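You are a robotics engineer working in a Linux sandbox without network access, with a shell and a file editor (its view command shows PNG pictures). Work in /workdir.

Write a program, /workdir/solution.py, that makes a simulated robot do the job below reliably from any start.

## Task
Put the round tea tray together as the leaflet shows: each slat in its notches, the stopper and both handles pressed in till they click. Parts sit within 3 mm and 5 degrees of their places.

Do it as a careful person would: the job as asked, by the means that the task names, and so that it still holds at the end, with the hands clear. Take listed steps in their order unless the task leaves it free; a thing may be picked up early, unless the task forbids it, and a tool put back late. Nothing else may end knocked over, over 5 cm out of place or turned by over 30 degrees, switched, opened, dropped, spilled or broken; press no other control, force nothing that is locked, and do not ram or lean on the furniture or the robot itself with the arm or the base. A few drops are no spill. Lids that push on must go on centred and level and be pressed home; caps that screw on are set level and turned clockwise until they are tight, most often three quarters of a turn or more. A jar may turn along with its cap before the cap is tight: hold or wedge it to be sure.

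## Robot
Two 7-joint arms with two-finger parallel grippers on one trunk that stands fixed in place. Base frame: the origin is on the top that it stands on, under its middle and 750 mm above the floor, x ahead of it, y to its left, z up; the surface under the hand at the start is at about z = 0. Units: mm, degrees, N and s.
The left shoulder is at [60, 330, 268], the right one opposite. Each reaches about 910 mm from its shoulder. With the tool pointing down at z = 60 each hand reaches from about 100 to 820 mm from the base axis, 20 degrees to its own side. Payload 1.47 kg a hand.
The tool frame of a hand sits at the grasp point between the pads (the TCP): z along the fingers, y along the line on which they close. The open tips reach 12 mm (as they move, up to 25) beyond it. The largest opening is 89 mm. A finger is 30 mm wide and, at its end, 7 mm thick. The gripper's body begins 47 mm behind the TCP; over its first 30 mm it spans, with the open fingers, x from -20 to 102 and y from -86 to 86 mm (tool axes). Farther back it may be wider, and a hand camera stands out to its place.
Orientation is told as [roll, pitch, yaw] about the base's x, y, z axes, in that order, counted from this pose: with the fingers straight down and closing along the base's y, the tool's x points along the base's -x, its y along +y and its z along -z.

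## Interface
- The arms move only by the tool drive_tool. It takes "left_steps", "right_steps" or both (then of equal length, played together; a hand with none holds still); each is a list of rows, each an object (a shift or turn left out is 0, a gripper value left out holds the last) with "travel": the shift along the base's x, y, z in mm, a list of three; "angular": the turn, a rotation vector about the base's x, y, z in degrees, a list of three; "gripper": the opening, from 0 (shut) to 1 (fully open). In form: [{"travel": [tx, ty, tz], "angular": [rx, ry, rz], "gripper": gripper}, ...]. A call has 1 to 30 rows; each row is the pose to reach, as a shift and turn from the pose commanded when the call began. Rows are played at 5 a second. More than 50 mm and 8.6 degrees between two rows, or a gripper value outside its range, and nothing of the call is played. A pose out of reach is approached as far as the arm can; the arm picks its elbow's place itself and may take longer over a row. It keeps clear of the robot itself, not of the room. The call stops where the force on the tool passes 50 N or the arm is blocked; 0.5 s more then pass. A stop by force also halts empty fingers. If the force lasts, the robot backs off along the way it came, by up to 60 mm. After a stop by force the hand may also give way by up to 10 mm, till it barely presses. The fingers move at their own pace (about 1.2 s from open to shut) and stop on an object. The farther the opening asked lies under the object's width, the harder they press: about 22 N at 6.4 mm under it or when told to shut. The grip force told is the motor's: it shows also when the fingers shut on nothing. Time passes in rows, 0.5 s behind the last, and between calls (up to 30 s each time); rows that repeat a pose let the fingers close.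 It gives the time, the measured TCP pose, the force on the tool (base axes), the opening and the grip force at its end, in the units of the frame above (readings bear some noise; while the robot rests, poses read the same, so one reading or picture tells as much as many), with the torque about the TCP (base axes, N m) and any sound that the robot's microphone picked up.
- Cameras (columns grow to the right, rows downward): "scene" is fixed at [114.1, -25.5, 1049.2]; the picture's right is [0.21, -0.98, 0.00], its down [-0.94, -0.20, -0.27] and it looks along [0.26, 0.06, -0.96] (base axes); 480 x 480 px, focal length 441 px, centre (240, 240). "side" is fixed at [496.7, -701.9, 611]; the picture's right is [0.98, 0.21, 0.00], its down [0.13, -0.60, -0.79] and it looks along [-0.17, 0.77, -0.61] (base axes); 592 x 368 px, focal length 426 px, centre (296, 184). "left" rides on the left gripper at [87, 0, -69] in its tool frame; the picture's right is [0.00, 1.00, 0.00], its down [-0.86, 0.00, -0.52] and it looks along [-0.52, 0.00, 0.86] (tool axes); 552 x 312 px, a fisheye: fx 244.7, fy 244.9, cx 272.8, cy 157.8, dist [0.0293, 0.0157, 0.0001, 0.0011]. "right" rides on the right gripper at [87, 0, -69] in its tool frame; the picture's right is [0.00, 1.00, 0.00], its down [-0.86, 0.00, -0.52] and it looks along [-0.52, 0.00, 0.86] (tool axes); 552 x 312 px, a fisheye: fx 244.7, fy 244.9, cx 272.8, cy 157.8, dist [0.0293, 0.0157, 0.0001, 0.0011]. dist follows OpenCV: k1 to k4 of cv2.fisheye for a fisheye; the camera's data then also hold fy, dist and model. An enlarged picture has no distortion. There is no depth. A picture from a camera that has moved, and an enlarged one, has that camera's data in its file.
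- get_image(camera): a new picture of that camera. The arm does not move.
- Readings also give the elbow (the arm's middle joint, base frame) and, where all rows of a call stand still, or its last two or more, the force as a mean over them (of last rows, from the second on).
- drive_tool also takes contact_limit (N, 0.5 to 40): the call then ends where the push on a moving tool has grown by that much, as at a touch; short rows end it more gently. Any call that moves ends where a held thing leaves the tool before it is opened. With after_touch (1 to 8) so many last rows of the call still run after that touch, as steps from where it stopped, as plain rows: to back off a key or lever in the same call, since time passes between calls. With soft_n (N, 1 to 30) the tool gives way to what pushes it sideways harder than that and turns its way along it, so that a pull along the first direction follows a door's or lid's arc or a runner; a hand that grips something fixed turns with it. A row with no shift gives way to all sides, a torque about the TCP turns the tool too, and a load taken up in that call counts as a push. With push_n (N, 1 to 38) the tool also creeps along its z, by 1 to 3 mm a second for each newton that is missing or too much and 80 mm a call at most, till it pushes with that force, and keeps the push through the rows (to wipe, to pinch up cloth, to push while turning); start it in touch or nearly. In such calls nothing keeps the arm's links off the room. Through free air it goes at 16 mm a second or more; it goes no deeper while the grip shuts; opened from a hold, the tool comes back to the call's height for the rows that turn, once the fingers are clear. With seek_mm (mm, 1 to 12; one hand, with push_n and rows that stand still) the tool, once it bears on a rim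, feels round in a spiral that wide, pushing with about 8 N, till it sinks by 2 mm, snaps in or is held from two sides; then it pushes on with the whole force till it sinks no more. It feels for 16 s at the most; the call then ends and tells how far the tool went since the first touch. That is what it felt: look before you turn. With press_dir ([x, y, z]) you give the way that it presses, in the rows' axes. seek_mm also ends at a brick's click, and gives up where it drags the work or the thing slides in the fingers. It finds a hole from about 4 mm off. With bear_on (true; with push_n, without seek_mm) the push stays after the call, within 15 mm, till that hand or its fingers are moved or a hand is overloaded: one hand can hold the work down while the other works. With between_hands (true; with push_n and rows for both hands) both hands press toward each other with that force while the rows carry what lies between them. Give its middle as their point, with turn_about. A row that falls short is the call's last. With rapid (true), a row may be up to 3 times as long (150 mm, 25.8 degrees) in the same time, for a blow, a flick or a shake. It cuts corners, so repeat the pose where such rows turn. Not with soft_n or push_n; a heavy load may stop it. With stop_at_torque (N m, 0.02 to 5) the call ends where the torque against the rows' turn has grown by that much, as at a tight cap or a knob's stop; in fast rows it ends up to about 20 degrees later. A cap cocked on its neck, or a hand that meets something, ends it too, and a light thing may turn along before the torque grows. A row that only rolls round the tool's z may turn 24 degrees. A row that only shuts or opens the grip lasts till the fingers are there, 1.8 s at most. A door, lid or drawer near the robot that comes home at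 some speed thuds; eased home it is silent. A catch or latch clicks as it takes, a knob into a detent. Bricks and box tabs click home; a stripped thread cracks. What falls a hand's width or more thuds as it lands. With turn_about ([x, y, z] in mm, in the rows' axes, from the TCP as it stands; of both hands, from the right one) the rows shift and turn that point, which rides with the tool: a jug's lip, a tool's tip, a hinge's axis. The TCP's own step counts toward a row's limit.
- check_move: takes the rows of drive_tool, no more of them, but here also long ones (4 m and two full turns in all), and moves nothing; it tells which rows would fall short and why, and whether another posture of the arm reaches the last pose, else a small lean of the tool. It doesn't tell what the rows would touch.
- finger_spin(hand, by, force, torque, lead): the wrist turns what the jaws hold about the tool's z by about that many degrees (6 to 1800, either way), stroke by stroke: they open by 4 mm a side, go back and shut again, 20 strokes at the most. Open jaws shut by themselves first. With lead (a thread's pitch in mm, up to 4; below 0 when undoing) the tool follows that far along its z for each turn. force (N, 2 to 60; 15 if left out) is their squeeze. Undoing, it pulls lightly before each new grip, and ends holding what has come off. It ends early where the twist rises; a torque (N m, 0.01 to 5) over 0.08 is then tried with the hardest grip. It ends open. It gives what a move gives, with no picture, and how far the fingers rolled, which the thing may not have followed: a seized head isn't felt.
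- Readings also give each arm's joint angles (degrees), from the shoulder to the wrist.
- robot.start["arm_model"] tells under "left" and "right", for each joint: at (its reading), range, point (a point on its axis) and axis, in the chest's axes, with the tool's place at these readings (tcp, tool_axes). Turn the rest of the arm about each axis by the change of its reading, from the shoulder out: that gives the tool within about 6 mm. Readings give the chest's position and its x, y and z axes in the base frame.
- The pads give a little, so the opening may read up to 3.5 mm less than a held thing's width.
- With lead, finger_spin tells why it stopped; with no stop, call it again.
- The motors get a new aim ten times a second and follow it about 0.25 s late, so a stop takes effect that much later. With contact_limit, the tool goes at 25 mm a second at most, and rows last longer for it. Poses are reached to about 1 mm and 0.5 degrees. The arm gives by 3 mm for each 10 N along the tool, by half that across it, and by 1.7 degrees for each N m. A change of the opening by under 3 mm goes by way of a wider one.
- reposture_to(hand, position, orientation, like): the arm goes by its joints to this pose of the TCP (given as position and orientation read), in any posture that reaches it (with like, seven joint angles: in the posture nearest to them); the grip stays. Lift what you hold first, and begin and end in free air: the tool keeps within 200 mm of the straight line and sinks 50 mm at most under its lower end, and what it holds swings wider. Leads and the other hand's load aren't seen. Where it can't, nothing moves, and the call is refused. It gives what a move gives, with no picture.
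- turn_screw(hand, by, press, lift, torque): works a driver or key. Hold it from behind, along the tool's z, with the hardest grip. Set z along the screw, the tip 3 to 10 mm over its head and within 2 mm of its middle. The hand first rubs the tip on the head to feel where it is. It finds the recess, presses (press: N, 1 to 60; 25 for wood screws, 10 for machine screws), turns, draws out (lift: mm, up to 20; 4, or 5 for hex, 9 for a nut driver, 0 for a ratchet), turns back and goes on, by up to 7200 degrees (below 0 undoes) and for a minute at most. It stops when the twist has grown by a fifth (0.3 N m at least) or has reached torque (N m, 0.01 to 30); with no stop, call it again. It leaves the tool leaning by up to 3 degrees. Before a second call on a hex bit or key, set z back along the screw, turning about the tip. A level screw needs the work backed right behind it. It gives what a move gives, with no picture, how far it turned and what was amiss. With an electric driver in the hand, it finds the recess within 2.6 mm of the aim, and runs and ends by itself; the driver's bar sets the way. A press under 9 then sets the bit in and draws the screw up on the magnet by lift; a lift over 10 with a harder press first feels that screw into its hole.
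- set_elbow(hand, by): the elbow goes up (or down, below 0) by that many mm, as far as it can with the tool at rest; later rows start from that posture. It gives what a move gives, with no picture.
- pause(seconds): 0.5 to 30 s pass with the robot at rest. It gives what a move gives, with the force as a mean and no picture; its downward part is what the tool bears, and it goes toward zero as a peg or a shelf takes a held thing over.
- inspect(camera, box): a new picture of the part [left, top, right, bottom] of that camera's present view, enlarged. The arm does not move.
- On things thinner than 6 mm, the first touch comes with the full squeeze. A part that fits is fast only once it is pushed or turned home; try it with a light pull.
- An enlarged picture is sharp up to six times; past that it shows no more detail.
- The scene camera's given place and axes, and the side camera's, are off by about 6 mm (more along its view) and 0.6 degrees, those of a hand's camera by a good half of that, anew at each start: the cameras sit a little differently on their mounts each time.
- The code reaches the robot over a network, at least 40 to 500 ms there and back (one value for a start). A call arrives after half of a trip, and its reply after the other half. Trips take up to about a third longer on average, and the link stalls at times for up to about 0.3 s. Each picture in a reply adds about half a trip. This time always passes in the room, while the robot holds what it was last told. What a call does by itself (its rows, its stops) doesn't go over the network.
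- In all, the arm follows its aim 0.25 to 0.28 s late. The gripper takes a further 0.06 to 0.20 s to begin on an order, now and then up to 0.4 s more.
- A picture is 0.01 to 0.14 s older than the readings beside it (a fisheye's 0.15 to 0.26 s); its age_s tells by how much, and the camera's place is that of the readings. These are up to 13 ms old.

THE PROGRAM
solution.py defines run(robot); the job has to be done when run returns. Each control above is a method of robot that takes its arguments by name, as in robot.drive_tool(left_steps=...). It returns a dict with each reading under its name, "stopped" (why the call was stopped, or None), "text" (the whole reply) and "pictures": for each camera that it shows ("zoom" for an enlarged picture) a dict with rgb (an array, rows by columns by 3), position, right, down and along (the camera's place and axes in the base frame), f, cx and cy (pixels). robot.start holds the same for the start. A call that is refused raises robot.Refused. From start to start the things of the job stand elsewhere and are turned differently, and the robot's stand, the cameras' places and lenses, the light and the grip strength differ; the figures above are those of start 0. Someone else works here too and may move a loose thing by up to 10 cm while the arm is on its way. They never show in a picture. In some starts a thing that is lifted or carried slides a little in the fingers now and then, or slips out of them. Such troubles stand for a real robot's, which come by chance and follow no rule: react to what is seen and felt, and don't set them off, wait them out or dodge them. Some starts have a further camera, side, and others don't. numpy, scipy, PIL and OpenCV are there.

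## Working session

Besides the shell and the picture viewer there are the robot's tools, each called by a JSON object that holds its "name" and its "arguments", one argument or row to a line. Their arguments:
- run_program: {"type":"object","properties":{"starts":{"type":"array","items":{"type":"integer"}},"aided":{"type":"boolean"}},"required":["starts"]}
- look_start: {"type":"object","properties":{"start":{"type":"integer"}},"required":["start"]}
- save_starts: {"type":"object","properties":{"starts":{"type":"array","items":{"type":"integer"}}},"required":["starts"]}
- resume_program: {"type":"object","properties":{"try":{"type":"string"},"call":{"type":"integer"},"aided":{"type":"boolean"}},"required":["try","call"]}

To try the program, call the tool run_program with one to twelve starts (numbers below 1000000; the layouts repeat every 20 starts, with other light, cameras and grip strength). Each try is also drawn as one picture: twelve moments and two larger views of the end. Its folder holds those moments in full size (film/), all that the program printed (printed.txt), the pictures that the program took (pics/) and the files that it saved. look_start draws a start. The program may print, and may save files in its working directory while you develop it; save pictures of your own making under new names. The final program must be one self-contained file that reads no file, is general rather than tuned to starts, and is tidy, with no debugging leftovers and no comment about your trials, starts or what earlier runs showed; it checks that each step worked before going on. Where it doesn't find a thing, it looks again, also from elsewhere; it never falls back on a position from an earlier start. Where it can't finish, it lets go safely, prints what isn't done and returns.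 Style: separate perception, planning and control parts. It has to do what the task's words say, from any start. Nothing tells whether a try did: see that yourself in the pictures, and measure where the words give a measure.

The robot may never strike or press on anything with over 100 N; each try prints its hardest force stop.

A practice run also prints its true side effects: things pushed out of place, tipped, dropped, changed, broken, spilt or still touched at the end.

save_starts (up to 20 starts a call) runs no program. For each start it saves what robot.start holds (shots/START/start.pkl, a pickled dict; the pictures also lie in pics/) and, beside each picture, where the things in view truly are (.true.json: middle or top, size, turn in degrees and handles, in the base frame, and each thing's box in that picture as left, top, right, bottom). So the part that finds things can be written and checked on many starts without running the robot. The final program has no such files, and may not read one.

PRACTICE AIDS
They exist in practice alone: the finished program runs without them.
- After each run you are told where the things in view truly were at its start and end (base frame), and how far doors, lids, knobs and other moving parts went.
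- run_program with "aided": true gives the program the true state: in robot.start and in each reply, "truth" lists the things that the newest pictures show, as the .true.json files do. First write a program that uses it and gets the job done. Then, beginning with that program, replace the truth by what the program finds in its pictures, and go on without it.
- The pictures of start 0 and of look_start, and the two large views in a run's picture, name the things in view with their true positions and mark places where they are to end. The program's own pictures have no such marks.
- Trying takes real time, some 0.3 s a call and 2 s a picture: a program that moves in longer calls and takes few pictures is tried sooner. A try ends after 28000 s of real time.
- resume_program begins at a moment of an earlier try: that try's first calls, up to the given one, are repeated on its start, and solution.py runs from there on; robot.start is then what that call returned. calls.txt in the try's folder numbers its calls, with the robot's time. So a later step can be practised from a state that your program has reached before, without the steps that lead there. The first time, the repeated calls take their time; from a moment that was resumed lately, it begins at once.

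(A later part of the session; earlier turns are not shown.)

{"name": "run_program", "arguments": {
  "starts": [201,215,203,210,212,205,200,202,206,207,217,214]
}}

```text
start 201: the program ran to its end; ended at 376 s after 161 calls; force stops 0; side effects: none; picture: runs/014_start201/film.png
truly, at the start (base frame, mm): longest dark slat middle [317.0, 230.0, 20.0], turned 0.0 degrees; long pale slat middle [439.0, 324.0, 7.0], turned 1.0 degrees; long pale slat middle [317.0, 288.0, 20.0], turned 0.0 degrees; short dark slat middle [317.0, 201.0, 20.0], turned 0.0 degrees; short dark slat middle [319.0, 164.0, 20.0], turned 7.0 degrees; short pale slat middle [276.0, 383.0, 17.0], turned -15.0 degrees; short pale slat middle [553.0, 203.0, 7.0], turned 70.0 degrees; notched bearer middle [416.0, -227.0, 12.0], turned 90.0 degrees; notched bearer middle [302.0, -206.0, 20.0], turned 0.0 degrees; brass handle middle [342.0, -248.0, 31.0], turned -90.0 degrees; brass handle middle [196.0, -355.0, 22.0], turned -132.0 degrees; red drain stopper middle [167.0, -209.0, 9.0], turned 61.0 degrees; kettle lid middle [506.0, -172.0, 207.0], turned to 80.0 degrees (shut 0.0, open 80.0); kettle lid button middle [502.0, -195.0, 148.0], slid to -0.0 (shut 0.0, open 3.0); electric kettle middle [511.0, -140.0, 74.0], turned -99.0 degrees; stoneware cup middle [469.0, -13.0, 35.0], turned 111.0 degrees
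truly, at the end (base frame, mm): longest dark slat middle [317.0, 230.0, 20.0], turned 0.0 degrees; long pale slat middle [439.0, 324.0, 7.0], turned 1.0 degrees; long pale slat middle [317.0, 288.0, 20.0], turned 0.0 degrees; short dark slat middle [317.0, 201.0, 20.0], turned 0.0 degrees; short dark slat middle [319.0, 164.0, 20.0], turned 7.0 degrees; short pale slat middle [276.0, 383.0, 17.0], turned -15.0 degrees; short pale slat middle [553.0, 203.0, 7.0], turned 70.0 degrees; notched bearer middle [416.0, -227.0, 12.0], turned 90.0 degrees; notched bearer middle [302.0, -206.0, 20.0], turned 0.0 degrees; brass handle middle [342.0, -248.0, 31.0], turned -90.0 degrees; brass handle middle [196.0, -355.0, 22.0], turned -132.0 degrees; red drain stopper middle [124.0, -88.0, 9.0], turned -77.0 degrees; kettle lid middle [506.0, -172.0, 207.0], turned to 80.0 degrees (shut 0.0, open 80.0); kettle lid button middle [502.0, -195.0, 148.0], slid to -0.0 (shut 0.0, open 3.0); mobile phone middle [293.0, 407.0, 5.0], turned -77.0 degrees; bearer board middle [302.0, -232.0, 9.0], turned -90.0 degrees
truly, parts that move: kettle lid turns from 0 (shut) to 80 (open) degrees: 80 at the start, 80 to 80 on the way, 80 at the end; kettle lid button slides from 0 (shut) to 3 (open) mm: -0 at the start, -0 to -0 on the way, -0 at the end; earbud case lid turns from 0 (shut) to 100 (open) degrees: -0 at the start, -0 to -0 on the way, -0 at the end; kettle switch turns from 0 (shut) to 14 (open) degrees: 0 at the start, 0 to 0 on the way, 0 at the end
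stopper: it cannot be fitted from this grip
stopper: it cannot be fitted from this grip
stopper: it cannot be fitted from this grip
stopper: it cannot be fitted from this grip
stopper: it cannot be fitted from this grip
Not fitted: stopper, bearer, bearer, longest dark slat, long pale slat, long pale slat, short dark slat, short dark slat, short pale slat, short pale slat, handle, handle
calls 161 real 702 cpu 88

start 215: the program ran to its end; ended at 691 s after 412 calls; force stops 0; side effects: none; picture: runs/014_start215/film.png
truly, at the start (base frame, mm): longest dark slat middle [317.0, 180.0, 20.0], turned 0.0 degrees; long pale slat middle [248.0, 111.0, 18.0], turned 21.0 degrees; long pale slat middle [221.0, 290.0, 13.0], turned 124.0 degrees; short dark slat middle [375.0, 301.0, 18.0], turned -107.0 degrees; short dark slat middle [317.0, 209.0, 20.0], turned 0.0 degrees; short pale slat middle [548.0, 184.0, 7.0], turned 93.0 degrees; short pale slat middle [446.0, 268.0, 14.0], turned 115.0 degrees; notched bearer middle [296.0, -203.0, 20.0], turned -2.0 degrees; notched bearer middle [295.0, -239.0, 20.0], turned -2.0 degrees; brass handle middle [302.0, -279.0, 30.0], turned -73.0 degrees; brass handle middle [184.0, -276.0, 10.0], turned -180.0 degrees; red drain stopper middle [435.0, -321.0, 11.0], turned 117.0 degrees; kettle lid middle [506.0, -222.0, 207.0], turned to 80.0 degrees (shut 0.0, open 80.0); kettle lid button middle [502.0, -245.0, 148.0], slid to -0.0 (shut 0.0, open 3.0); electric kettle middle [511.0, -190.0, 74.0], turned -99.0 degrees; stoneware cup middle [468.0, -63.0, 35.0], turned 111.0 degrees
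truly, at the end (base frame, mm): longest dark slat middle [302.0, -51.0, 35.0], turned -90.0 degrees; long pale slat middle [325.0, -50.0, 35.0], turned -91.0 degrees; long pale slat middle [280.0, -51.0, 35.0], turned 90.0 degrees; short dark slat middle [257.0, -50.0, 35.0], turned 89.0 degrees; short dark slat middle [348.0, -51.0, 35.0], turned -91.0 degrees; short pale slat middle [371.0, -50.0, 35.0], turned 90.0 degrees; short pale slat middle [233.0, -50.0, 35.0], turned 90.0 degrees; notched bearer middle [302.0, -76.0, 22.0], turned 0.0 degrees; notched bearer middle [302.0, -24.0, 22.0], turned 0.0 degrees; brass handle middle [301.0, 56.0, 55.0], turned -90.0 degrees; brass handle middle [302.0, -156.0, 55.0], turned -90.0 degrees; red drain stopper middle [302.0, -50.0, 15.0], turned 180.0 degrees; kettle lid middle [506.0, -222.0, 207.0], turned to 80.0 degrees (shut 0.0, open 80.0); kettle lid button middle [502.0, -245.0, 148.0], slid to -0.0 (shut 0.0, open 3.0); mobile phone middle [313.0, 329.0, 5.0], turned -84.0 degrees; bearer board middle [294.0, -265.0, 9.0], turned -92.0 degrees
truly, parts that move: kettle lid turns from 0 (shut) to 80 (open) degrees: 80 at the start, 80 to 80 on the way, 80 at the end; kettle lid button slides from 0 (shut) to 3 (open) mm: -0 at the start, -0 to -0 on the way, -0 at the end; earbud case lid turns from 0 (shut) to 100 (open) degrees: -0 at the start, -0 to -0 on the way, -0 at the end; kettle switch turns from 0 (shut) to 14 (open) degrees: 0 at the start, 0 to 0 on the way, 0 at the end
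handle: it cannot be fitted from this grip
The tray is put together.
calls 412 real 1410 cpu 103

start 203: the program ran to its end; ended at 1311 s after 869 calls; force stops 0; side effects: none; picture: runs/014_start203/film.png
truly, at the start (base frame, mm): longest dark slat middle [484.0, 262.0, 7.0], turned 87.0 degrees; long pale slat middle [267.0, 172.0, 20.0], turned 0.0 degrees; long pale slat middle [226.0, 319.0, 13.0], turned 13.0 degrees; short dark slat middle [267.0, 201.0, 20.0], turned 0.0 degrees; short dark slat middle [267.0, 259.0, 20.0], turned 0.0 degrees; short pale slat middle [417.0, 191.0, 18.0], turned -148.0 degrees; short pale slat middle [403.0, 296.0, 15.0], turned 179.0 degrees; notched bearer middle [258.0, -164.0, 20.0], turned 1.0 degrees; notched bearer middle [259.0, -200.0, 20.0], turned 1.0 degrees; brass handle middle [300.0, -241.0, 31.0], turned -89.0 degrees; brass handle middle [318.0, -272.0, 30.0], turned -87.0 degrees; red drain stopper middle [151.0, -248.0, 11.0], turned -159.0 degrees; kettle lid middle [456.0, -172.0, 207.0], turned to 80.0 degrees (shut 0.0, open 80.0); earbud case lid middle [382.0, 446.0, 20.0], turned to -0.0 degrees (shut 0.0, open 100.0); earbud case middle [382.0, 446.0, 7.0], turned -66.0 degrees; lipstick middle [425.0, 453.0, 6.0], turned -74.0 degrees
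truly, at the end (base frame, mm): longest dark slat middle [252.0, -1.0, 35.0], turned 90.0 degrees; long pale slat middle [275.0, -1.0, 35.0], turned -90.0 degrees; long pale slat middle [230.0, -1.0, 35.0], turned -90.0 degrees; short dark slat middle [207.0, 0.0, 35.0], turned -90.0 degrees; short dark slat middle [298.0, -1.0, 35.0], turned -90.0 degrees; short pale slat middle [321.0, -1.0, 35.0], turned 90.0 degrees; short pale slat middle [183.0, -1.0, 35.0], turned 90.0 degrees; notched bearer middle [253.0, 26.0, 22.0], turned 0.0 degrees; notched bearer middle [253.0, -27.0, 22.0], turned 0.0 degrees; brass handle middle [251.0, -107.0, 55.0], turned -89.0 degrees; brass handle middle [252.0, 105.0, 55.0], turned -90.0 degrees; red drain stopper middle [252.0, -1.0, 15.0], turned -45.0 degrees; kettle lid middle [456.0, -172.0, 207.0], turned to 80.0 degrees (shut 0.0, open 80.0); kettle lid button middle [452.0, -195.0, 148.0], slid to -0.0 (shut 0.0, open 3.0); mobile phone middle [263.0, 379.0, 5.0], turned -84.0 degrees; earbud case lid middle [382.0, 446.0, 20.0], turned to -0.0 degrees (shut 0.0, open 100.0)
truly, parts that move: kettle lid turns from 0 (shut) to 80 (open) degrees: 80 at the start, 80 to 80 on the way, 80 at the end; earbud case lid turns from 0 (shut) to 100 (open) degrees: -0 at the start, -0 to -0 on the way, -0 at the end; kettle lid button slides from 0 (shut) to 3 (open) mm: -0 at the start, -0 to -0 on the way, -0 at the end; kettle switch turns from 0 (shut) to 14 (open) degrees: 0 at the start, 0 to 0 on the way, 0 at the end
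handle: the tub was not found
handle: it was not found
handle: it was not found
handle: it was not found
handle: it was not found
Not fitted: handle
calls 862 real 2535 cpu 298

start 210: the program ran to its end; ended at 751 s after 457 calls; force stops 0; side effects: none; picture: runs/014_start210/film.png
truly, at the start (base frame, mm): longest dark slat middle [296.0, 226.0, 20.0], turned 0.0 degrees; long pale slat middle [296.0, 168.0, 20.0], turned 0.0 degrees; long pale slat middle [296.0, 284.0, 20.0], turned 0.0 degrees; short dark slat middle [296.0, 197.0, 20.0], turned 0.0 degrees; short dark slat middle [327.0, 380.0, 17.0], turned 0.0 degrees; short pale slat middle [469.0, 317.0, 13.0], turned -143.0 degrees; short pale slat middle [546.0, 228.0, 7.0], turned 73.0 degrees; notched bearer middle [304.0, -165.0, 20.0], turned 4.0 degrees; notched bearer middle [306.0, -201.0, 20.0], turned 4.0 degrees; brass handle middle [320.0, -258.0, 30.0], turned 79.0 degrees; brass handle middle [518.0, -293.0, 22.0], turned 113.0 degrees; red drain stopper middle [197.0, -306.0, 11.0], turned -95.0 degrees; kettle lid middle [506.0, -172.0, 207.0], turned to 80.0 degrees (shut 0.0, open 80.0); kettle lid button middle [502.0, -195.0, 148.0], slid to -0.0 (shut 0.0, open 3.0); electric kettle middle [511.0, -140.0, 74.0], turned -99.0 degrees; stoneware cup middle [468.0, -13.0, 35.0], turned 111.0 degrees
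truly, at the end (base frame, mm): longest dark slat middle [303.0, -1.0, 35.0], turned -91.0 degrees; long pale slat middle [280.0, -1.0, 35.0], turned -91.0 degrees; long pale slat middle [325.0, 0.0, 35.0], turned -91.0 degrees; short dark slat middle [349.0, -1.0, 35.0], turned -91.0 degrees; short dark slat middle [257.0, 0.0, 35.0], turned -91.0 degrees; short pale slat middle [234.0, -1.0, 35.0], turned -91.0 degrees; short pale slat middle [372.0, 0.0, 35.0], turned -91.0 degrees; notched bearer middle [302.0, -27.0, 22.0], turned 0.0 degrees; notched bearer middle [303.0, 26.0, 22.0], turned 0.0 degrees; brass handle middle [320.0, -258.0, 30.0], turned 79.0 degrees; brass handle middle [518.0, -293.0, 22.0], turned 113.0 degrees; red drain stopper middle [302.0, 0.0, 15.0], turned 132.0 degrees; kettle lid middle [506.0, -172.0, 207.0], turned to 80.0 degrees (shut 0.0, open 80.0); kettle lid button middle [502.0, -195.0, 148.0], slid to -0.0 (shut 0.0, open 3.0); mobile phone middle [305.0, 399.0, 5.0], turned -106.0 degrees; bearer board middle [308.0, -227.0, 9.0], turned -86.0 degrees
truly, parts that move: kettle lid turns from 0 (shut) to 80 (open) degrees: 80 at the start, 80 to 80 on the way, 80 at the end; kettle lid button slides from 0 (shut) to 3 (open) mm: -0 at the start, -0 to -0 on the way, -0 at the end; earbud case lid turns from 0 (shut) to 100 (open) degrees: -0 at the start, -0 to -0 on the way, -0 at the end; kettle switch turns from 0 (shut) to 14 (open) degrees: 0 at the start, 0 to 0 on the way, 0 at the end
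short pale slat: the tub was not found
short pale slat: the fingers met something on the way down
short pale slat: the fingers met something on the way down
short pale slat: the fingers met something on the way down
short pale slat: the fingers met something on the way down
Not fitted: short pale slat, handle, handle
calls 453 real 1493 cpu 117

start 212: the program ran to its end; ended at 582 s after 326 calls; force stops 0; side effects: none; picture: runs/014_start212/film.png
truly, at the start (base frame, mm): longest dark slat middle [267.0, 280.0, 20.0], turned 0.0 degrees; long pale slat middle [266.0, 214.0, 20.0], turned 167.0 degrees; long pale slat middle [267.0, 338.0, 20.0], turned 0.0 degrees; short dark slat middle [321.0, 399.0, 17.0], turned -148.0 degrees; short dark slat middle [267.0, 309.0, 20.0], turned 0.0 degrees; short pale slat middle [510.0, 231.0, 7.0], turned 164.0 degrees; short pale slat middle [444.0, 372.0, 7.0], turned 178.0 degrees; notched bearer middle [247.0, -109.0, 20.0], turned 1.0 degrees; notched bearer middle [210.0, -175.0, 18.0], turned 0.0 degrees; brass handle middle [352.0, -198.0, 10.0], turned 10.0 degrees; brass handle middle [154.0, -309.0, 22.0], turned 47.0 degrees; red drain stopper middle [157.0, -239.0, 19.0], turned 8.0 degrees; kettle lid button middle [452.0, -145.0, 148.0], slid to -0.0 (shut 0.0, open 3.0); kettle lid middle [456.0, -122.0, 207.0], turned to 80.0 degrees (shut 0.0, open 80.0); leather tray middle [584.0, -511.0, 11.0], turned -89.0 degrees; kettle switch middle [451.0, -151.0, 16.0], turned to 0.0 degrees (shut 0.0, open 14.0)
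truly, at the end (base frame, mm): longest dark slat middle [366.0, 274.0, 15.0], turned 89.0 degrees; long pale slat middle [228.0, 50.0, 35.0], turned 91.0 degrees; long pale slat middle [275.0, 50.0, 35.0], turned -90.0 degrees; short dark slat middle [298.0, 50.0, 35.0], turned 90.0 degrees; short dark slat middle [252.0, 35.0, 35.0], turned -89.0 degrees; short pale slat middle [510.0, 231.0, 7.0], turned 164.0 degrees; short pale slat middle [444.0, 372.0, 7.0], turned 178.0 degrees; notched bearer middle [252.0, 24.0, 22.0], turned 0.0 degrees; notched bearer middle [252.0, 76.0, 22.0], turned -180.0 degrees; brass handle middle [352.0, -198.0, 10.0], turned 10.0 degrees; brass handle middle [154.0, -309.0, 22.0], turned 47.0 degrees; red drain stopper middle [252.0, 50.0, 15.0], turned 91.0 degrees; kettle lid middle [456.0, -122.0, 207.0], turned to 80.0 degrees (shut 0.0, open 80.0); kettle lid button middle [452.0, -145.0, 148.0], slid to -0.0 (shut 0.0, open 3.0); slat board middle [312.0, 280.0, 7.0], turned -90.0 degrees; cleaning cloth middle [345.0, -411.0, 5.0]
truly, parts that move: kettle lid button slides from 0 (shut) to 3 (open) mm: -0 at the start, -0 to -0 on the way, -0 at the end; kettle lid turns from 0 (shut) to 80 (open) degrees: 80 at the start, 80 to 80 on the way, 80 at the end; kettle switch turns from 0 (shut) to 14 (open) degrees: 0 at the start, 0 to 0 on the way, 0 at the end; earbud case lid turns from 0 (shut) to 100 (open) degrees: -0 at the start, -0 to -0 on the way, -0 at the end
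short dark slat: it met something above its place
short dark slat: it met something above its place
short dark slat: it met something above its place
short dark slat: it has moved
short dark slat: it has moved
Not fitted: short dark slat, short pale slat, short pale slat, handle, handle
calls 323 real 1172 cpu 116

start 205: the program ran to its end; ended at 1430 s after 778 calls; force stops 0; side effects: none; picture: runs/014_start205/film.png
truly, at the start (base frame, mm): longest dark slat middle [267.0, 280.0, 20.0], turned 0.0 degrees; long pale slat middle [267.0, 222.0, 20.0], turned 0.0 degrees; long pale slat middle [267.0, 338.0, 20.0], turned 0.0 degrees; short dark slat middle [267.0, 251.0, 20.0], turned 0.0 degrees; short dark slat middle [221.0, 438.0, 17.0], turned -30.0 degrees; short pale slat middle [388.0, 253.0, 20.0], turned -117.0 degrees; short pale slat middle [480.0, 236.0, 12.0], turned 118.0 degrees; notched bearer middle [230.0, -116.0, 20.0], turned 9.0 degrees; notched bearer middle [170.0, -177.0, 20.0], turned -172.0 degrees; brass handle middle [225.0, -260.0, 10.0], turned -39.0 degrees; brass handle middle [181.0, -311.0, 22.0], turned 39.0 degrees; red drain stopper middle [323.0, -281.0, 11.0], turned -53.0 degrees; kettle lid middle [456.0, -122.0, 207.0], turned to 80.0 degrees (shut 0.0, open 80.0); kettle lid button middle [452.0, -145.0, 148.0], slid to -0.0 (shut 0.0, open 3.0); electric kettle middle [461.0, -90.0, 74.0], turned -99.0 degrees; earbud case lid middle [382.0, 496.0, 20.0], turned to -0.0 degrees (shut 0.0, open 100.0)
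truly, at the end (base frame, mm): longest dark slat middle [250.0, 51.0, 35.0], turned -90.0 degrees; long pale slat middle [273.0, 52.0, 35.0], turned -90.0 degrees; long pale slat middle [227.0, 51.0, 35.0], turned -90.0 degrees; short dark slat middle [295.0, 51.0, 35.0], turned -90.0 degrees; short dark slat middle [203.0, 51.0, 35.0], turned -90.0 degrees; short pale slat middle [319.0, 52.0, 35.0], turned 89.0 degrees; short pale slat middle [181.0, 49.0, 35.0], turned -90.0 degrees; notched bearer middle [250.0, 76.0, 22.0], turned 1.0 degrees; notched bearer middle [250.0, 24.0, 22.0], turned -180.0 degrees; brass handle middle [251.0, 156.0, 55.0], turned -90.0 degrees; brass handle middle [252.0, -56.0, 55.0], turned 90.0 degrees; red drain stopper middle [251.0, 50.0, 15.0], turned 153.0 degrees; kettle lid middle [456.0, -122.0, 207.0], turned to 80.0 degrees (shut 0.0, open 80.0); kettle lid button middle [452.0, -145.0, 148.0], slid to -0.0 (shut 0.0, open 3.0); slat board middle [312.0, 280.0, 7.0], turned -90.0 degrees; cleaning cloth middle [345.0, -411.0, 5.0]
truly, parts that move: kettle lid turns from 0 (shut) to 80 (open) degrees: 80 at the start, 80 to 80 on the way, 80 at the end; kettle lid button slides from 0 (shut) to 3 (open) mm: -0 at the start, -0 to -0 on the way, -0 at the end; earbud case lid turns from 0 (shut) to 100 (open) degrees: -0 at the start, -0 to -0 on the way, -0 at the end; kettle switch turns from 0 (shut) to 14 (open) degrees: 0 at the start, 0 to 0 on the way, 0 at the end
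handle: the tub was not found
handle: it was not found
handle: it was not found
handle: it was not found
handle: no grip reaches it
Not fitted: handle
calls 772 real 2582 cpu 256

start 200: the program ran to its end; ended at 757 s after 420 calls; force stops 0; side effects: none; picture: runs/014_start200/film.png
truly, at the start (base frame, mm): longest dark slat middle [288.0, 245.0, 20.0], turned 0.0 degrees; long pale slat middle [251.0, 391.0, 17.0], turned 133.0 degrees; long pale slat middle [288.0, 303.0, 20.0], turned 0.0 degrees; short dark slat middle [289.0, 216.0, 20.0], turned 0.0 degrees; short dark slat middle [288.0, 274.0, 20.0], turned 0.0 degrees; short pale slat middle [454.0, 242.0, 15.0], turned -15.0 degrees; short pale slat middle [560.0, 239.0, 7.0], turned -78.0 degrees; notched bearer middle [287.0, -140.0, 12.0], turned -179.0 degrees; notched bearer middle [302.0, -206.0, 20.0], turned 0.0 degrees; brass handle middle [487.0, -295.0, 22.0], turned -26.0 degrees; brass handle middle [198.0, -299.0, 22.0], turned -156.0 degrees; red drain stopper middle [338.0, -294.0, 19.0], turned -90.0 degrees; kettle lid middle [506.0, -172.0, 207.0], turned to 80.0 degrees (shut 0.0, open 80.0); kettle lid button middle [502.0, -195.0, 148.0], slid to -0.0 (shut 0.0, open 3.0); electric kettle middle [511.0, -140.0, 74.0], turned -99.0 degrees; stoneware cup middle [468.0, -13.0, 35.0], turned 111.0 degrees
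truly, at the end (base frame, mm): longest dark slat middle [301.0, 0.0, 35.0], turned -89.0 degrees; long pale slat middle [278.0, -1.0, 35.0], turned 91.0 degrees; long pale slat middle [323.0, 0.0, 35.0], turned -89.0 degrees; short dark slat middle [255.0, 0.0, 35.0], turned -89.0 degrees; short dark slat middle [347.0, -1.0, 35.0], turned -89.0 degrees; short pale slat middle [232.0, 0.0, 35.0], turned -89.0 degrees; short pale slat middle [369.0, -1.0, 35.0], turned -89.0 degrees; notched bearer middle [301.0, -27.0, 22.0], turned 180.0 degrees; notched bearer middle [300.0, 26.0, 22.0], turned 0.0 degrees; brass handle middle [302.0, 106.0, 55.0], turned 90.0 degrees; brass handle middle [301.0, -106.0, 55.0], turned 90.0 degrees; red drain stopper middle [302.0, 0.0, 15.0], turned -34.0 degrees; kettle lid middle [506.0, -172.0, 207.0], turned to 80.0 degrees (shut 0.0, open 80.0); kettle lid button middle [502.0, -195.0, 148.0], slid to -0.0 (shut 0.0, open 3.0); mobile phone middle [283.0, 394.0, 5.0], turned -84.0 degrees; slat board middle [333.0, 245.0, 7.0], turned -90.0 degrees
truly, parts that move: kettle lid turns from 0 (shut) to 80 (open) degrees: 80 at the start, 80 to 80 on the way, 80 at the end; kettle lid button slides from 0 (shut) to 3 (open) mm: -0 at the start, -0 to -0 on the way, -0 at the end; earbud case lid turns from 0 (shut) to 100 (open) degrees: -0 at the start, -0 to -0 on the way, -0 at the end; kettle switch turns from 0 (shut) to 14 (open) degrees: 0 at the start, 0 to 0 on the way, 0 at the end
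The tray is put together.
calls 413 real 1486 cpu 104

start 202: the program ran to its end; ended at 868 s after 450 calls; force stops 0; side effects: none; picture: runs/014_start202/film.png
truly, at the start (base frame, mm): longest dark slat middle [317.0, 230.0, 20.0], turned 0.0 degrees; long pale slat middle [403.0, 174.0, 18.0], turned -172.0 degrees; long pale slat middle [317.0, 288.0, 20.0], turned 0.0 degrees; short dark slat middle [315.0, 396.0, 17.0], turned 146.0 degrees; short dark slat middle [317.0, 259.0, 20.0], turned 0.0 degrees; short pale slat middle [513.0, 323.0, 7.0], turned -4.0 degrees; short pale slat middle [561.0, 205.0, 7.0], turned 116.0 degrees; notched bearer middle [312.0, -163.0, 20.0], turned -6.0 degrees; notched bearer middle [309.0, -199.0, 20.0], turned -6.0 degrees; brass handle middle [209.0, -243.0, 11.0], turned -167.0 degrees; brass handle middle [343.0, -294.0, 14.0], turned -33.0 degrees; red drain stopper middle [257.0, -298.0, 19.0], turned -82.0 degrees; kettle lid middle [506.0, -172.0, 207.0], turned to 80.0 degrees (shut 0.0, open 80.0); kettle lid button middle [502.0, -195.0, 148.0], slid to -0.0 (shut 0.0, open 3.0); stoneware cup middle [468.0, -13.0, 35.0], turned 111.0 degrees; electric kettle middle [511.0, -140.0, 74.0], turned -99.0 degrees
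truly, at the end (base frame, mm): longest dark slat middle [301.0, 0.0, 35.0], turned -89.0 degrees; long pale slat middle [278.0, 0.0, 35.0], turned 91.0 degrees; long pale slat middle [324.0, 0.0, 35.0], turned -90.0 degrees; short dark slat middle [255.0, 0.0, 35.0], turned 90.0 degrees; short dark slat middle [348.0, -1.0, 35.0], turned -90.0 degrees; short pale slat middle [233.0, 1.0, 35.0], turned -90.0 degrees; short pale slat middle [370.0, 0.0, 35.0], turned 90.0 degrees; notched bearer middle [301.0, -26.0, 22.0], turned 0.0 degrees; notched bearer middle [301.0, 26.0, 22.0], turned 0.0 degrees; brass handle middle [177.0, -221.0, 5.0], turned 59.0 degrees; brass handle middle [302.0, 106.0, 55.0], turned -90.0 degrees; red drain stopper middle [302.0, 0.0, 15.0], turned -112.0 degrees; kettle lid middle [506.0, -172.0, 207.0], turned to 80.0 degrees (shut 0.0, open 80.0); kettle lid button middle [502.0, -195.0, 148.0], slid to -0.0 (shut 0.0, open 3.0); mobile phone middle [285.0, 400.0, 5.0], turned -102.0 degrees; bearer board middle [306.0, -224.0, 9.0], turned -96.0 degrees
truly, parts that move: kettle lid turns from 0 (shut) to 80 (open) degrees: 80 at the start, 80 to 80 on the way, 80 at the end; kettle lid button slides from 0 (shut) to 3 (open) mm: -0 at the start, -0 to -0 on the way, -0 at the end; earbud case lid turns from 0 (shut) to 100 (open) degrees: -0 at the start, -0 to -0 on the way, -0 at the end; kettle switch turns from 0 (shut) to 14 (open) degrees: 0 at the start, 0 to 0 on the way, 0 at the end
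handle: the fingers did not close on it as they should
handle: the fingers did not close on it as they should
handle: the fingers met something on the way down
handle: the fingers met something on the way down
handle: the fingers met something on the way down
Not fitted: handle
calls 444 real 1657 cpu 156

start 206: the program ran to its end; ended at 358 s after 186 calls; force stops 0; side effects: none; picture: runs/014_start206/film.png
truly, at the start (base frame, mm): longest dark slat middle [338.0, 333.0, 20.0], turned 0.0 degrees; long pale slat middle [288.0, 490.0, 17.0], turned -164.0 degrees; long pale slat middle [338.0, 391.0, 20.0], turned 0.0 degrees; short dark slat middle [248.0, 288.0, 17.0], turned -9.0 degrees; short dark slat middle [338.0, 362.0, 20.0], turned 0.0 degrees; short pale slat middle [457.0, 357.0, 20.0], turned 75.0 degrees; short pale slat middle [561.0, 323.0, 12.0], turned 180.0 degrees; notched bearer middle [300.0, -40.0, 4.0], turned 0.0 degrees; notched bearer middle [207.0, -239.0, 12.0], turned 178.0 degrees; brass handle middle [407.0, -73.0, 22.0], turned 4.0 degrees; brass handle middle [455.0, -187.0, 22.0], turned 48.0 degrees; red drain stopper middle [222.0, -161.0, 19.0], turned -135.0 degrees; kettle lid middle [506.0, -72.0, 207.0], turned to 80.0 degrees (shut 0.0, open 80.0); kettle lid button middle [502.0, -95.0, 148.0], slid to -0.0 (shut 0.0, open 3.0); earbud case lid middle [432.0, 546.0, 20.0], turned to -0.0 degrees (shut 0.0, open 100.0); electric kettle middle [511.0, -40.0, 74.0], turned -99.0 degrees
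truly, at the end (base frame, mm): longest dark slat middle [338.0, 333.0, 20.0], turned 0.0 degrees; long pale slat middle [288.0, 490.0, 17.0], turned -164.0 degrees; long pale slat middle [338.0, 391.0, 20.0], turned 0.0 degrees; short dark slat middle [248.0, 288.0, 17.0], turned -9.0 degrees; short dark slat middle [338.0, 362.0, 20.0], turned 0.0 degrees; short pale slat middle [457.0, 357.0, 20.0], turned 75.0 degrees; short pale slat middle [561.0, 323.0, 12.0], turned 180.0 degrees; notched bearer middle [300.0, -40.0, 4.0], turned 0.0 degrees; notched bearer middle [207.0, -239.0, 12.0], turned 178.0 degrees; brass handle middle [407.0, -73.0, 22.0], turned 4.0 degrees; brass handle middle [455.0, -187.0, 22.0], turned 48.0 degrees; red drain stopper middle [302.0, 100.0, 15.0], turned 71.0 degrees; slat board middle [383.0, 333.0, 7.0], turned -90.0 degrees; cleaning cloth middle [395.0, -361.0, 5.0]; kettle lid middle [506.0, -72.0, 207.0], turned to 80.0 degrees (shut 0.0, open 80.0); kettle lid button middle [502.0, -95.0, 148.0], slid to -0.0 (shut 0.0, open 3.0)
truly, parts that move: kettle lid turns from 0 (shut) to 80 (open) degrees: 80 at the start, 80 to 80 on the way, 80 at the end; kettle lid button slides from 0 (shut) to 3 (open) mm: -0 at the start, -0 to -0 on the way, -0 at the end; earbud case lid turns from 0 (shut) to 100 (open) degrees: -0 at the start, -0 to -0 on the way, -0 at the end; kettle switch turns from 0 (shut) to 14 (open) degrees: 0 at the start, 0 to 0 on the way, 0 at the end
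stopper: it has moved
bearer: the fingers met something on the way down
bearer: the fingers met something on the way down
bearer: the fingers met something on the way down
bearer: the fingers met something on the way down
bearer: the fingers met something on the way down
Not fitted: bearer, bearer, longest dark slat, long pale slat, long pale slat, short dark slat, short dark slat, short pale slat, short pale slat, handle, handle
calls 186 real 716 cpu 100

start 207: the program ran to its end; ended at 927 s after 503 calls; force stops 0; side effects: none; picture: runs/014_start207/film.png
truly, at the start (base frame, mm): longest dark slat middle [317.0, 330.0, 20.0], turned 0.0 degrees; long pale slat middle [183.0, 312.0, 7.0], turned -97.0 degrees; long pale slat middle [317.0, 388.0, 20.0], turned 0.0 degrees; short dark slat middle [210.0, 448.0, 7.0], turned -2.0 degrees; short dark slat middle [317.0, 359.0, 20.0], turned 0.0 degrees; short pale slat middle [494.0, 362.0, 19.0], turned -157.0 degrees; short pale slat middle [519.0, 300.0, 15.0], turned -172.0 degrees; notched bearer middle [250.0, -41.0, 12.0], turned -1.0 degrees; notched bearer middle [317.0, -118.0, 20.0], turned 4.0 degrees; brass handle middle [222.0, -205.0, 9.0], turned -148.0 degrees; brass handle middle [391.0, -194.0, 30.0], turned 97.0 degrees; red drain stopper middle [305.0, -194.0, 19.0], turned -53.0 degrees; kettle lid middle [506.0, -72.0, 207.0], turned to 80.0 degrees (shut 0.0, open 80.0); kettle lid button middle [502.0, -95.0, 148.0], slid to -0.0 (shut 0.0, open 3.0); electric kettle middle [511.0, -40.0, 74.0], turned -99.0 degrees; earbud case lid middle [432.0, 546.0, 20.0], turned to -0.0 degrees (shut 0.0, open 100.0)
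truly, at the end (base frame, mm): longest dark slat middle [302.0, 99.0, 35.0], turned -90.0 degrees; long pale slat middle [325.0, 99.0, 35.0], turned 91.0 degrees; long pale slat middle [280.0, 100.0, 35.0], turned -90.0 degrees; short dark slat middle [349.0, 99.0, 35.0], turned 90.0 degrees; short dark slat middle [256.0, 100.0, 35.0], turned -90.0 degrees; short pale slat middle [234.0, 100.0, 35.0], turned 91.0 degrees; short pale slat middle [372.0, 99.0, 35.0], turned 91.0 degrees; notched bearer middle [303.0, 73.0, 22.0], turned 0.0 degrees; notched bearer middle [302.0, 126.0, 22.0], turned 0.0 degrees; brass handle middle [302.0, -6.0, 55.0], turned -90.0 degrees; brass handle middle [302.0, 206.0, 55.0], turned 90.0 degrees; red drain stopper middle [302.0, 100.0, 15.0], turned -15.0 degrees; slat board middle [362.0, 330.0, 7.0], turned -90.0 degrees; cleaning cloth middle [395.0, -361.0, 5.0]; kettle lid middle [506.0, -72.0, 207.0], turned to 80.0 degrees (shut 0.0, open 80.0); kettle lid button middle [502.0, -95.0, 148.0], slid to -0.0 (shut 0.0, open 3.0)
truly, parts that move: kettle lid turns from 0 (shut) to 80 (open) degrees: 80 at the start, 80 to 80 on the way, 80 at the end; kettle lid button slides from 0 (shut) to 3 (open) mm: -0 at the start, -0 to -0 on the way, -0 at the end; earbud case lid turns from 0 (shut) to 100 (open) degrees: -0 at the start, -0 to -0 on the way, -0 at the end; kettle switch turns from 0 (shut) to 14 (open) degrees: 0 at the start, 0 to 0 on the way, 0 at the end
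handle: the fingers did not close on it as they should
Stopped: the tub was not found
The tray is put together.
calls 497 real 1765 cpu 166

start 217: the program ran to its end; ended at 948 s after 552 calls; force stops 0; side effects: none; picture: runs/014_start217/film.png
truly, at the start (base frame, mm): longest dark slat middle [317.0, 180.0, 20.0], turned 0.0 degrees; long pale slat middle [265.0, 65.0, 7.0], turned -6.0 degrees; long pale slat middle [317.0, 238.0, 20.0], turned 0.0 degrees; short dark slat middle [543.0, 243.0, 7.0], turned -103.0 degrees; short dark slat middle [317.0, 209.0, 20.0], turned 0.0 degrees; short pale slat middle [379.0, 300.0, 12.0], turned 120.0 degrees; short pale slat middle [302.0, 300.0, 17.0], turned -71.0 degrees; notched bearer middle [302.0, -220.0, 20.0], turned 0.0 degrees; notched bearer middle [332.0, -194.0, 12.0], turned 177.0 degrees; brass handle middle [236.0, -291.0, 30.0], turned 88.0 degrees; brass handle middle [420.0, -337.0, 10.0], turned 124.0 degrees; red drain stopper middle [219.0, -408.0, 11.0], turned 79.0 degrees; kettle lid middle [506.0, -222.0, 207.0], turned to 80.0 degrees (shut 0.0, open 80.0); kettle lid button middle [502.0, -245.0, 148.0], slid to -0.0 (shut 0.0, open 3.0); electric kettle middle [511.0, -190.0, 74.0], turned -99.0 degrees; stoneware cup middle [468.0, -63.0, 35.0], turned 111.0 degrees
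truly, at the end (base frame, mm): longest dark slat middle [303.0, -50.0, 35.0], turned -90.0 degrees; long pale slat middle [280.0, -50.0, 35.0], turned -90.0 degrees; long pale slat middle [326.0, -49.0, 35.0], turned -90.0 degrees; short dark slat middle [257.0, -50.0, 35.0], turned 89.0 degrees; short dark slat middle [349.0, -51.0, 35.0], turned -90.0 degrees; short pale slat middle [234.0, -50.0, 35.0], turned 90.0 degrees; short pale slat middle [372.0, -50.0, 35.0], turned -91.0 degrees; notched bearer middle [303.0, -24.0, 22.0], turned 0.0 degrees; notched bearer middle [303.0, -76.0, 22.0], turned 180.0 degrees; brass handle middle [156.0, 40.0, 22.0], turned 180.0 degrees; brass handle middle [155.0, -21.0, 22.0], turned 0.0 degrees; red drain stopper middle [301.0, -50.0, 15.0], turned -36.0 degrees; kettle lid middle [506.0, -222.0, 207.0], turned to 80.0 degrees (shut 0.0, open 80.0); kettle lid button middle [502.0, -245.0, 148.0], slid to -0.0 (shut 0.0, open 3.0); mobile phone middle [280.0, 332.0, 5.0], turned -89.0 degrees; bearer board middle [302.0, -282.0, 9.0], turned -90.0 degrees
truly, parts that move: kettle lid turns from 0 (shut) to 80 (open) degrees: 80 at the start, 80 to 80 on the way, 80 at the end; kettle lid button slides from 0 (shut) to 3 (open) mm: -0 at the start, -0 to -0 on the way, -0 at the end; earbud case lid turns from 0 (shut) to 100 (open) degrees: -0 at the start, -0 to -0 on the way, -0 at the end; kettle switch turns from 0 (shut) to 14 (open) degrees: 0 at the start, 0 to 0 on the way, 0 at the end
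short pale slat: it met something above its place
handle: it did not go in
handle: it did not go in
handle: it did not go in
handle: it did not go in
handle: it did not go in
Not fitted: handle, handle
calls 550 real 1897 cpu 128

start 214: the program ran to its end; ended at 595 s after 272 calls; force stops 0; side effects: none; picture: runs/014_start214/film.png
truly, at the start (base frame, mm): longest dark slat middle [477.0, 283.0, 7.0], turned -91.0 degrees; long pale slat middle [267.0, 222.0, 20.0], turned 0.0 degrees; long pale slat middle [267.0, 338.0, 20.0], turned 0.0 degrees; short dark slat middle [267.0, 251.0, 20.0], turned 0.0 degrees; short dark slat middle [255.0, 398.0, 16.0], turned -29.0 degrees; short pale slat middle [397.0, 280.0, 20.0], turned -90.0 degrees; short pale slat middle [437.0, 280.0, 20.0], turned -90.0 degrees; notched bearer middle [267.0, -111.0, 21.0], turned 8.0 degrees; notched bearer middle [252.0, -156.0, 20.0], turned 0.0 degrees; brass handle middle [272.0, -271.0, 22.0], turned 97.0 degrees; brass handle middle [195.0, -254.0, 13.0], turned 110.0 degrees; red drain stopper middle [354.0, -244.0, 11.0], turned 71.0 degrees; kettle lid middle [456.0, -122.0, 207.0], turned to 80.0 degrees (shut 0.0, open 80.0); kettle lid button middle [452.0, -145.0, 148.0], slid to -0.0 (shut 0.0, open 3.0); electric kettle middle [461.0, -90.0, 74.0], turned -99.0 degrees; stoneware cup middle [419.0, 37.0, 35.0], turned 111.0 degrees
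truly, at the end (base frame, mm): longest dark slat middle [477.0, 283.0, 7.0], turned -91.0 degrees; long pale slat middle [267.0, 222.0, 20.0], turned 0.0 degrees; long pale slat middle [267.0, 338.0, 20.0], turned 0.0 degrees; short dark slat middle [267.0, 251.0, 20.0], turned 0.0 degrees; short dark slat middle [255.0, 398.0, 16.0], turned -29.0 degrees; short pale slat middle [397.0, 280.0, 20.0], turned -90.0 degrees; short pale slat middle [437.0, 280.0, 20.0], turned -90.0 degrees; notched bearer middle [128.0, -96.0, 49.0], turned 92.0 degrees; notched bearer middle [227.0, 28.0, 62.0], turned -5.0 degrees; brass handle middle [272.0, -271.0, 22.0], turned 97.0 degrees; brass handle middle [162.0, -67.0, 54.0], turned 85.0 degrees; red drain stopper middle [252.0, 50.0, 15.0], turned 4.0 degrees; kettle lid middle [456.0, -122.0, 207.0], turned to 80.0 degrees (shut 0.0, open 80.0); kettle lid button middle [452.0, -145.0, 148.0], slid to -0.0 (shut 0.0, open 3.0); slat board middle [312.0, 280.0, 7.0], turned -90.0 degrees; cleaning cloth middle [345.0, -411.0, 5.0]
truly, parts that move: kettle lid turns from 0 (shut) to 80 (open) degrees: 80 at the start, 80 to 80 on the way, 80 at the end; kettle lid button slides from 0 (shut) to 3 (open) mm: -0 at the start, -0 to -0 on the way, -0 at the end; earbud case lid turns from 0 (shut) to 100 (open) degrees: -0 at the start, -0 to -0 on the way, -0 at the end; kettle switch turns from 0 (shut) to 14 (open) degrees: 0 at the start, 0 to 0 on the way, 0 at the end
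stopper: the fingers met something on the way down
stopper: the fingers met something on the way down
stopper: the fingers met something on the way down
stopper: the fingers met something on the way down
bearer: it met something above its place
bearer: it met something above its place
bearer: it met something above its place
bearer: it was not found
bearer: it was not found
Not fitted: bearer, bearer, longest dark slat, long pale slat, long pale slat, short dark slat, short dark slat, short pale slat, short pale slat, handle, handle
calls 272 real 1156 cpu 144
```

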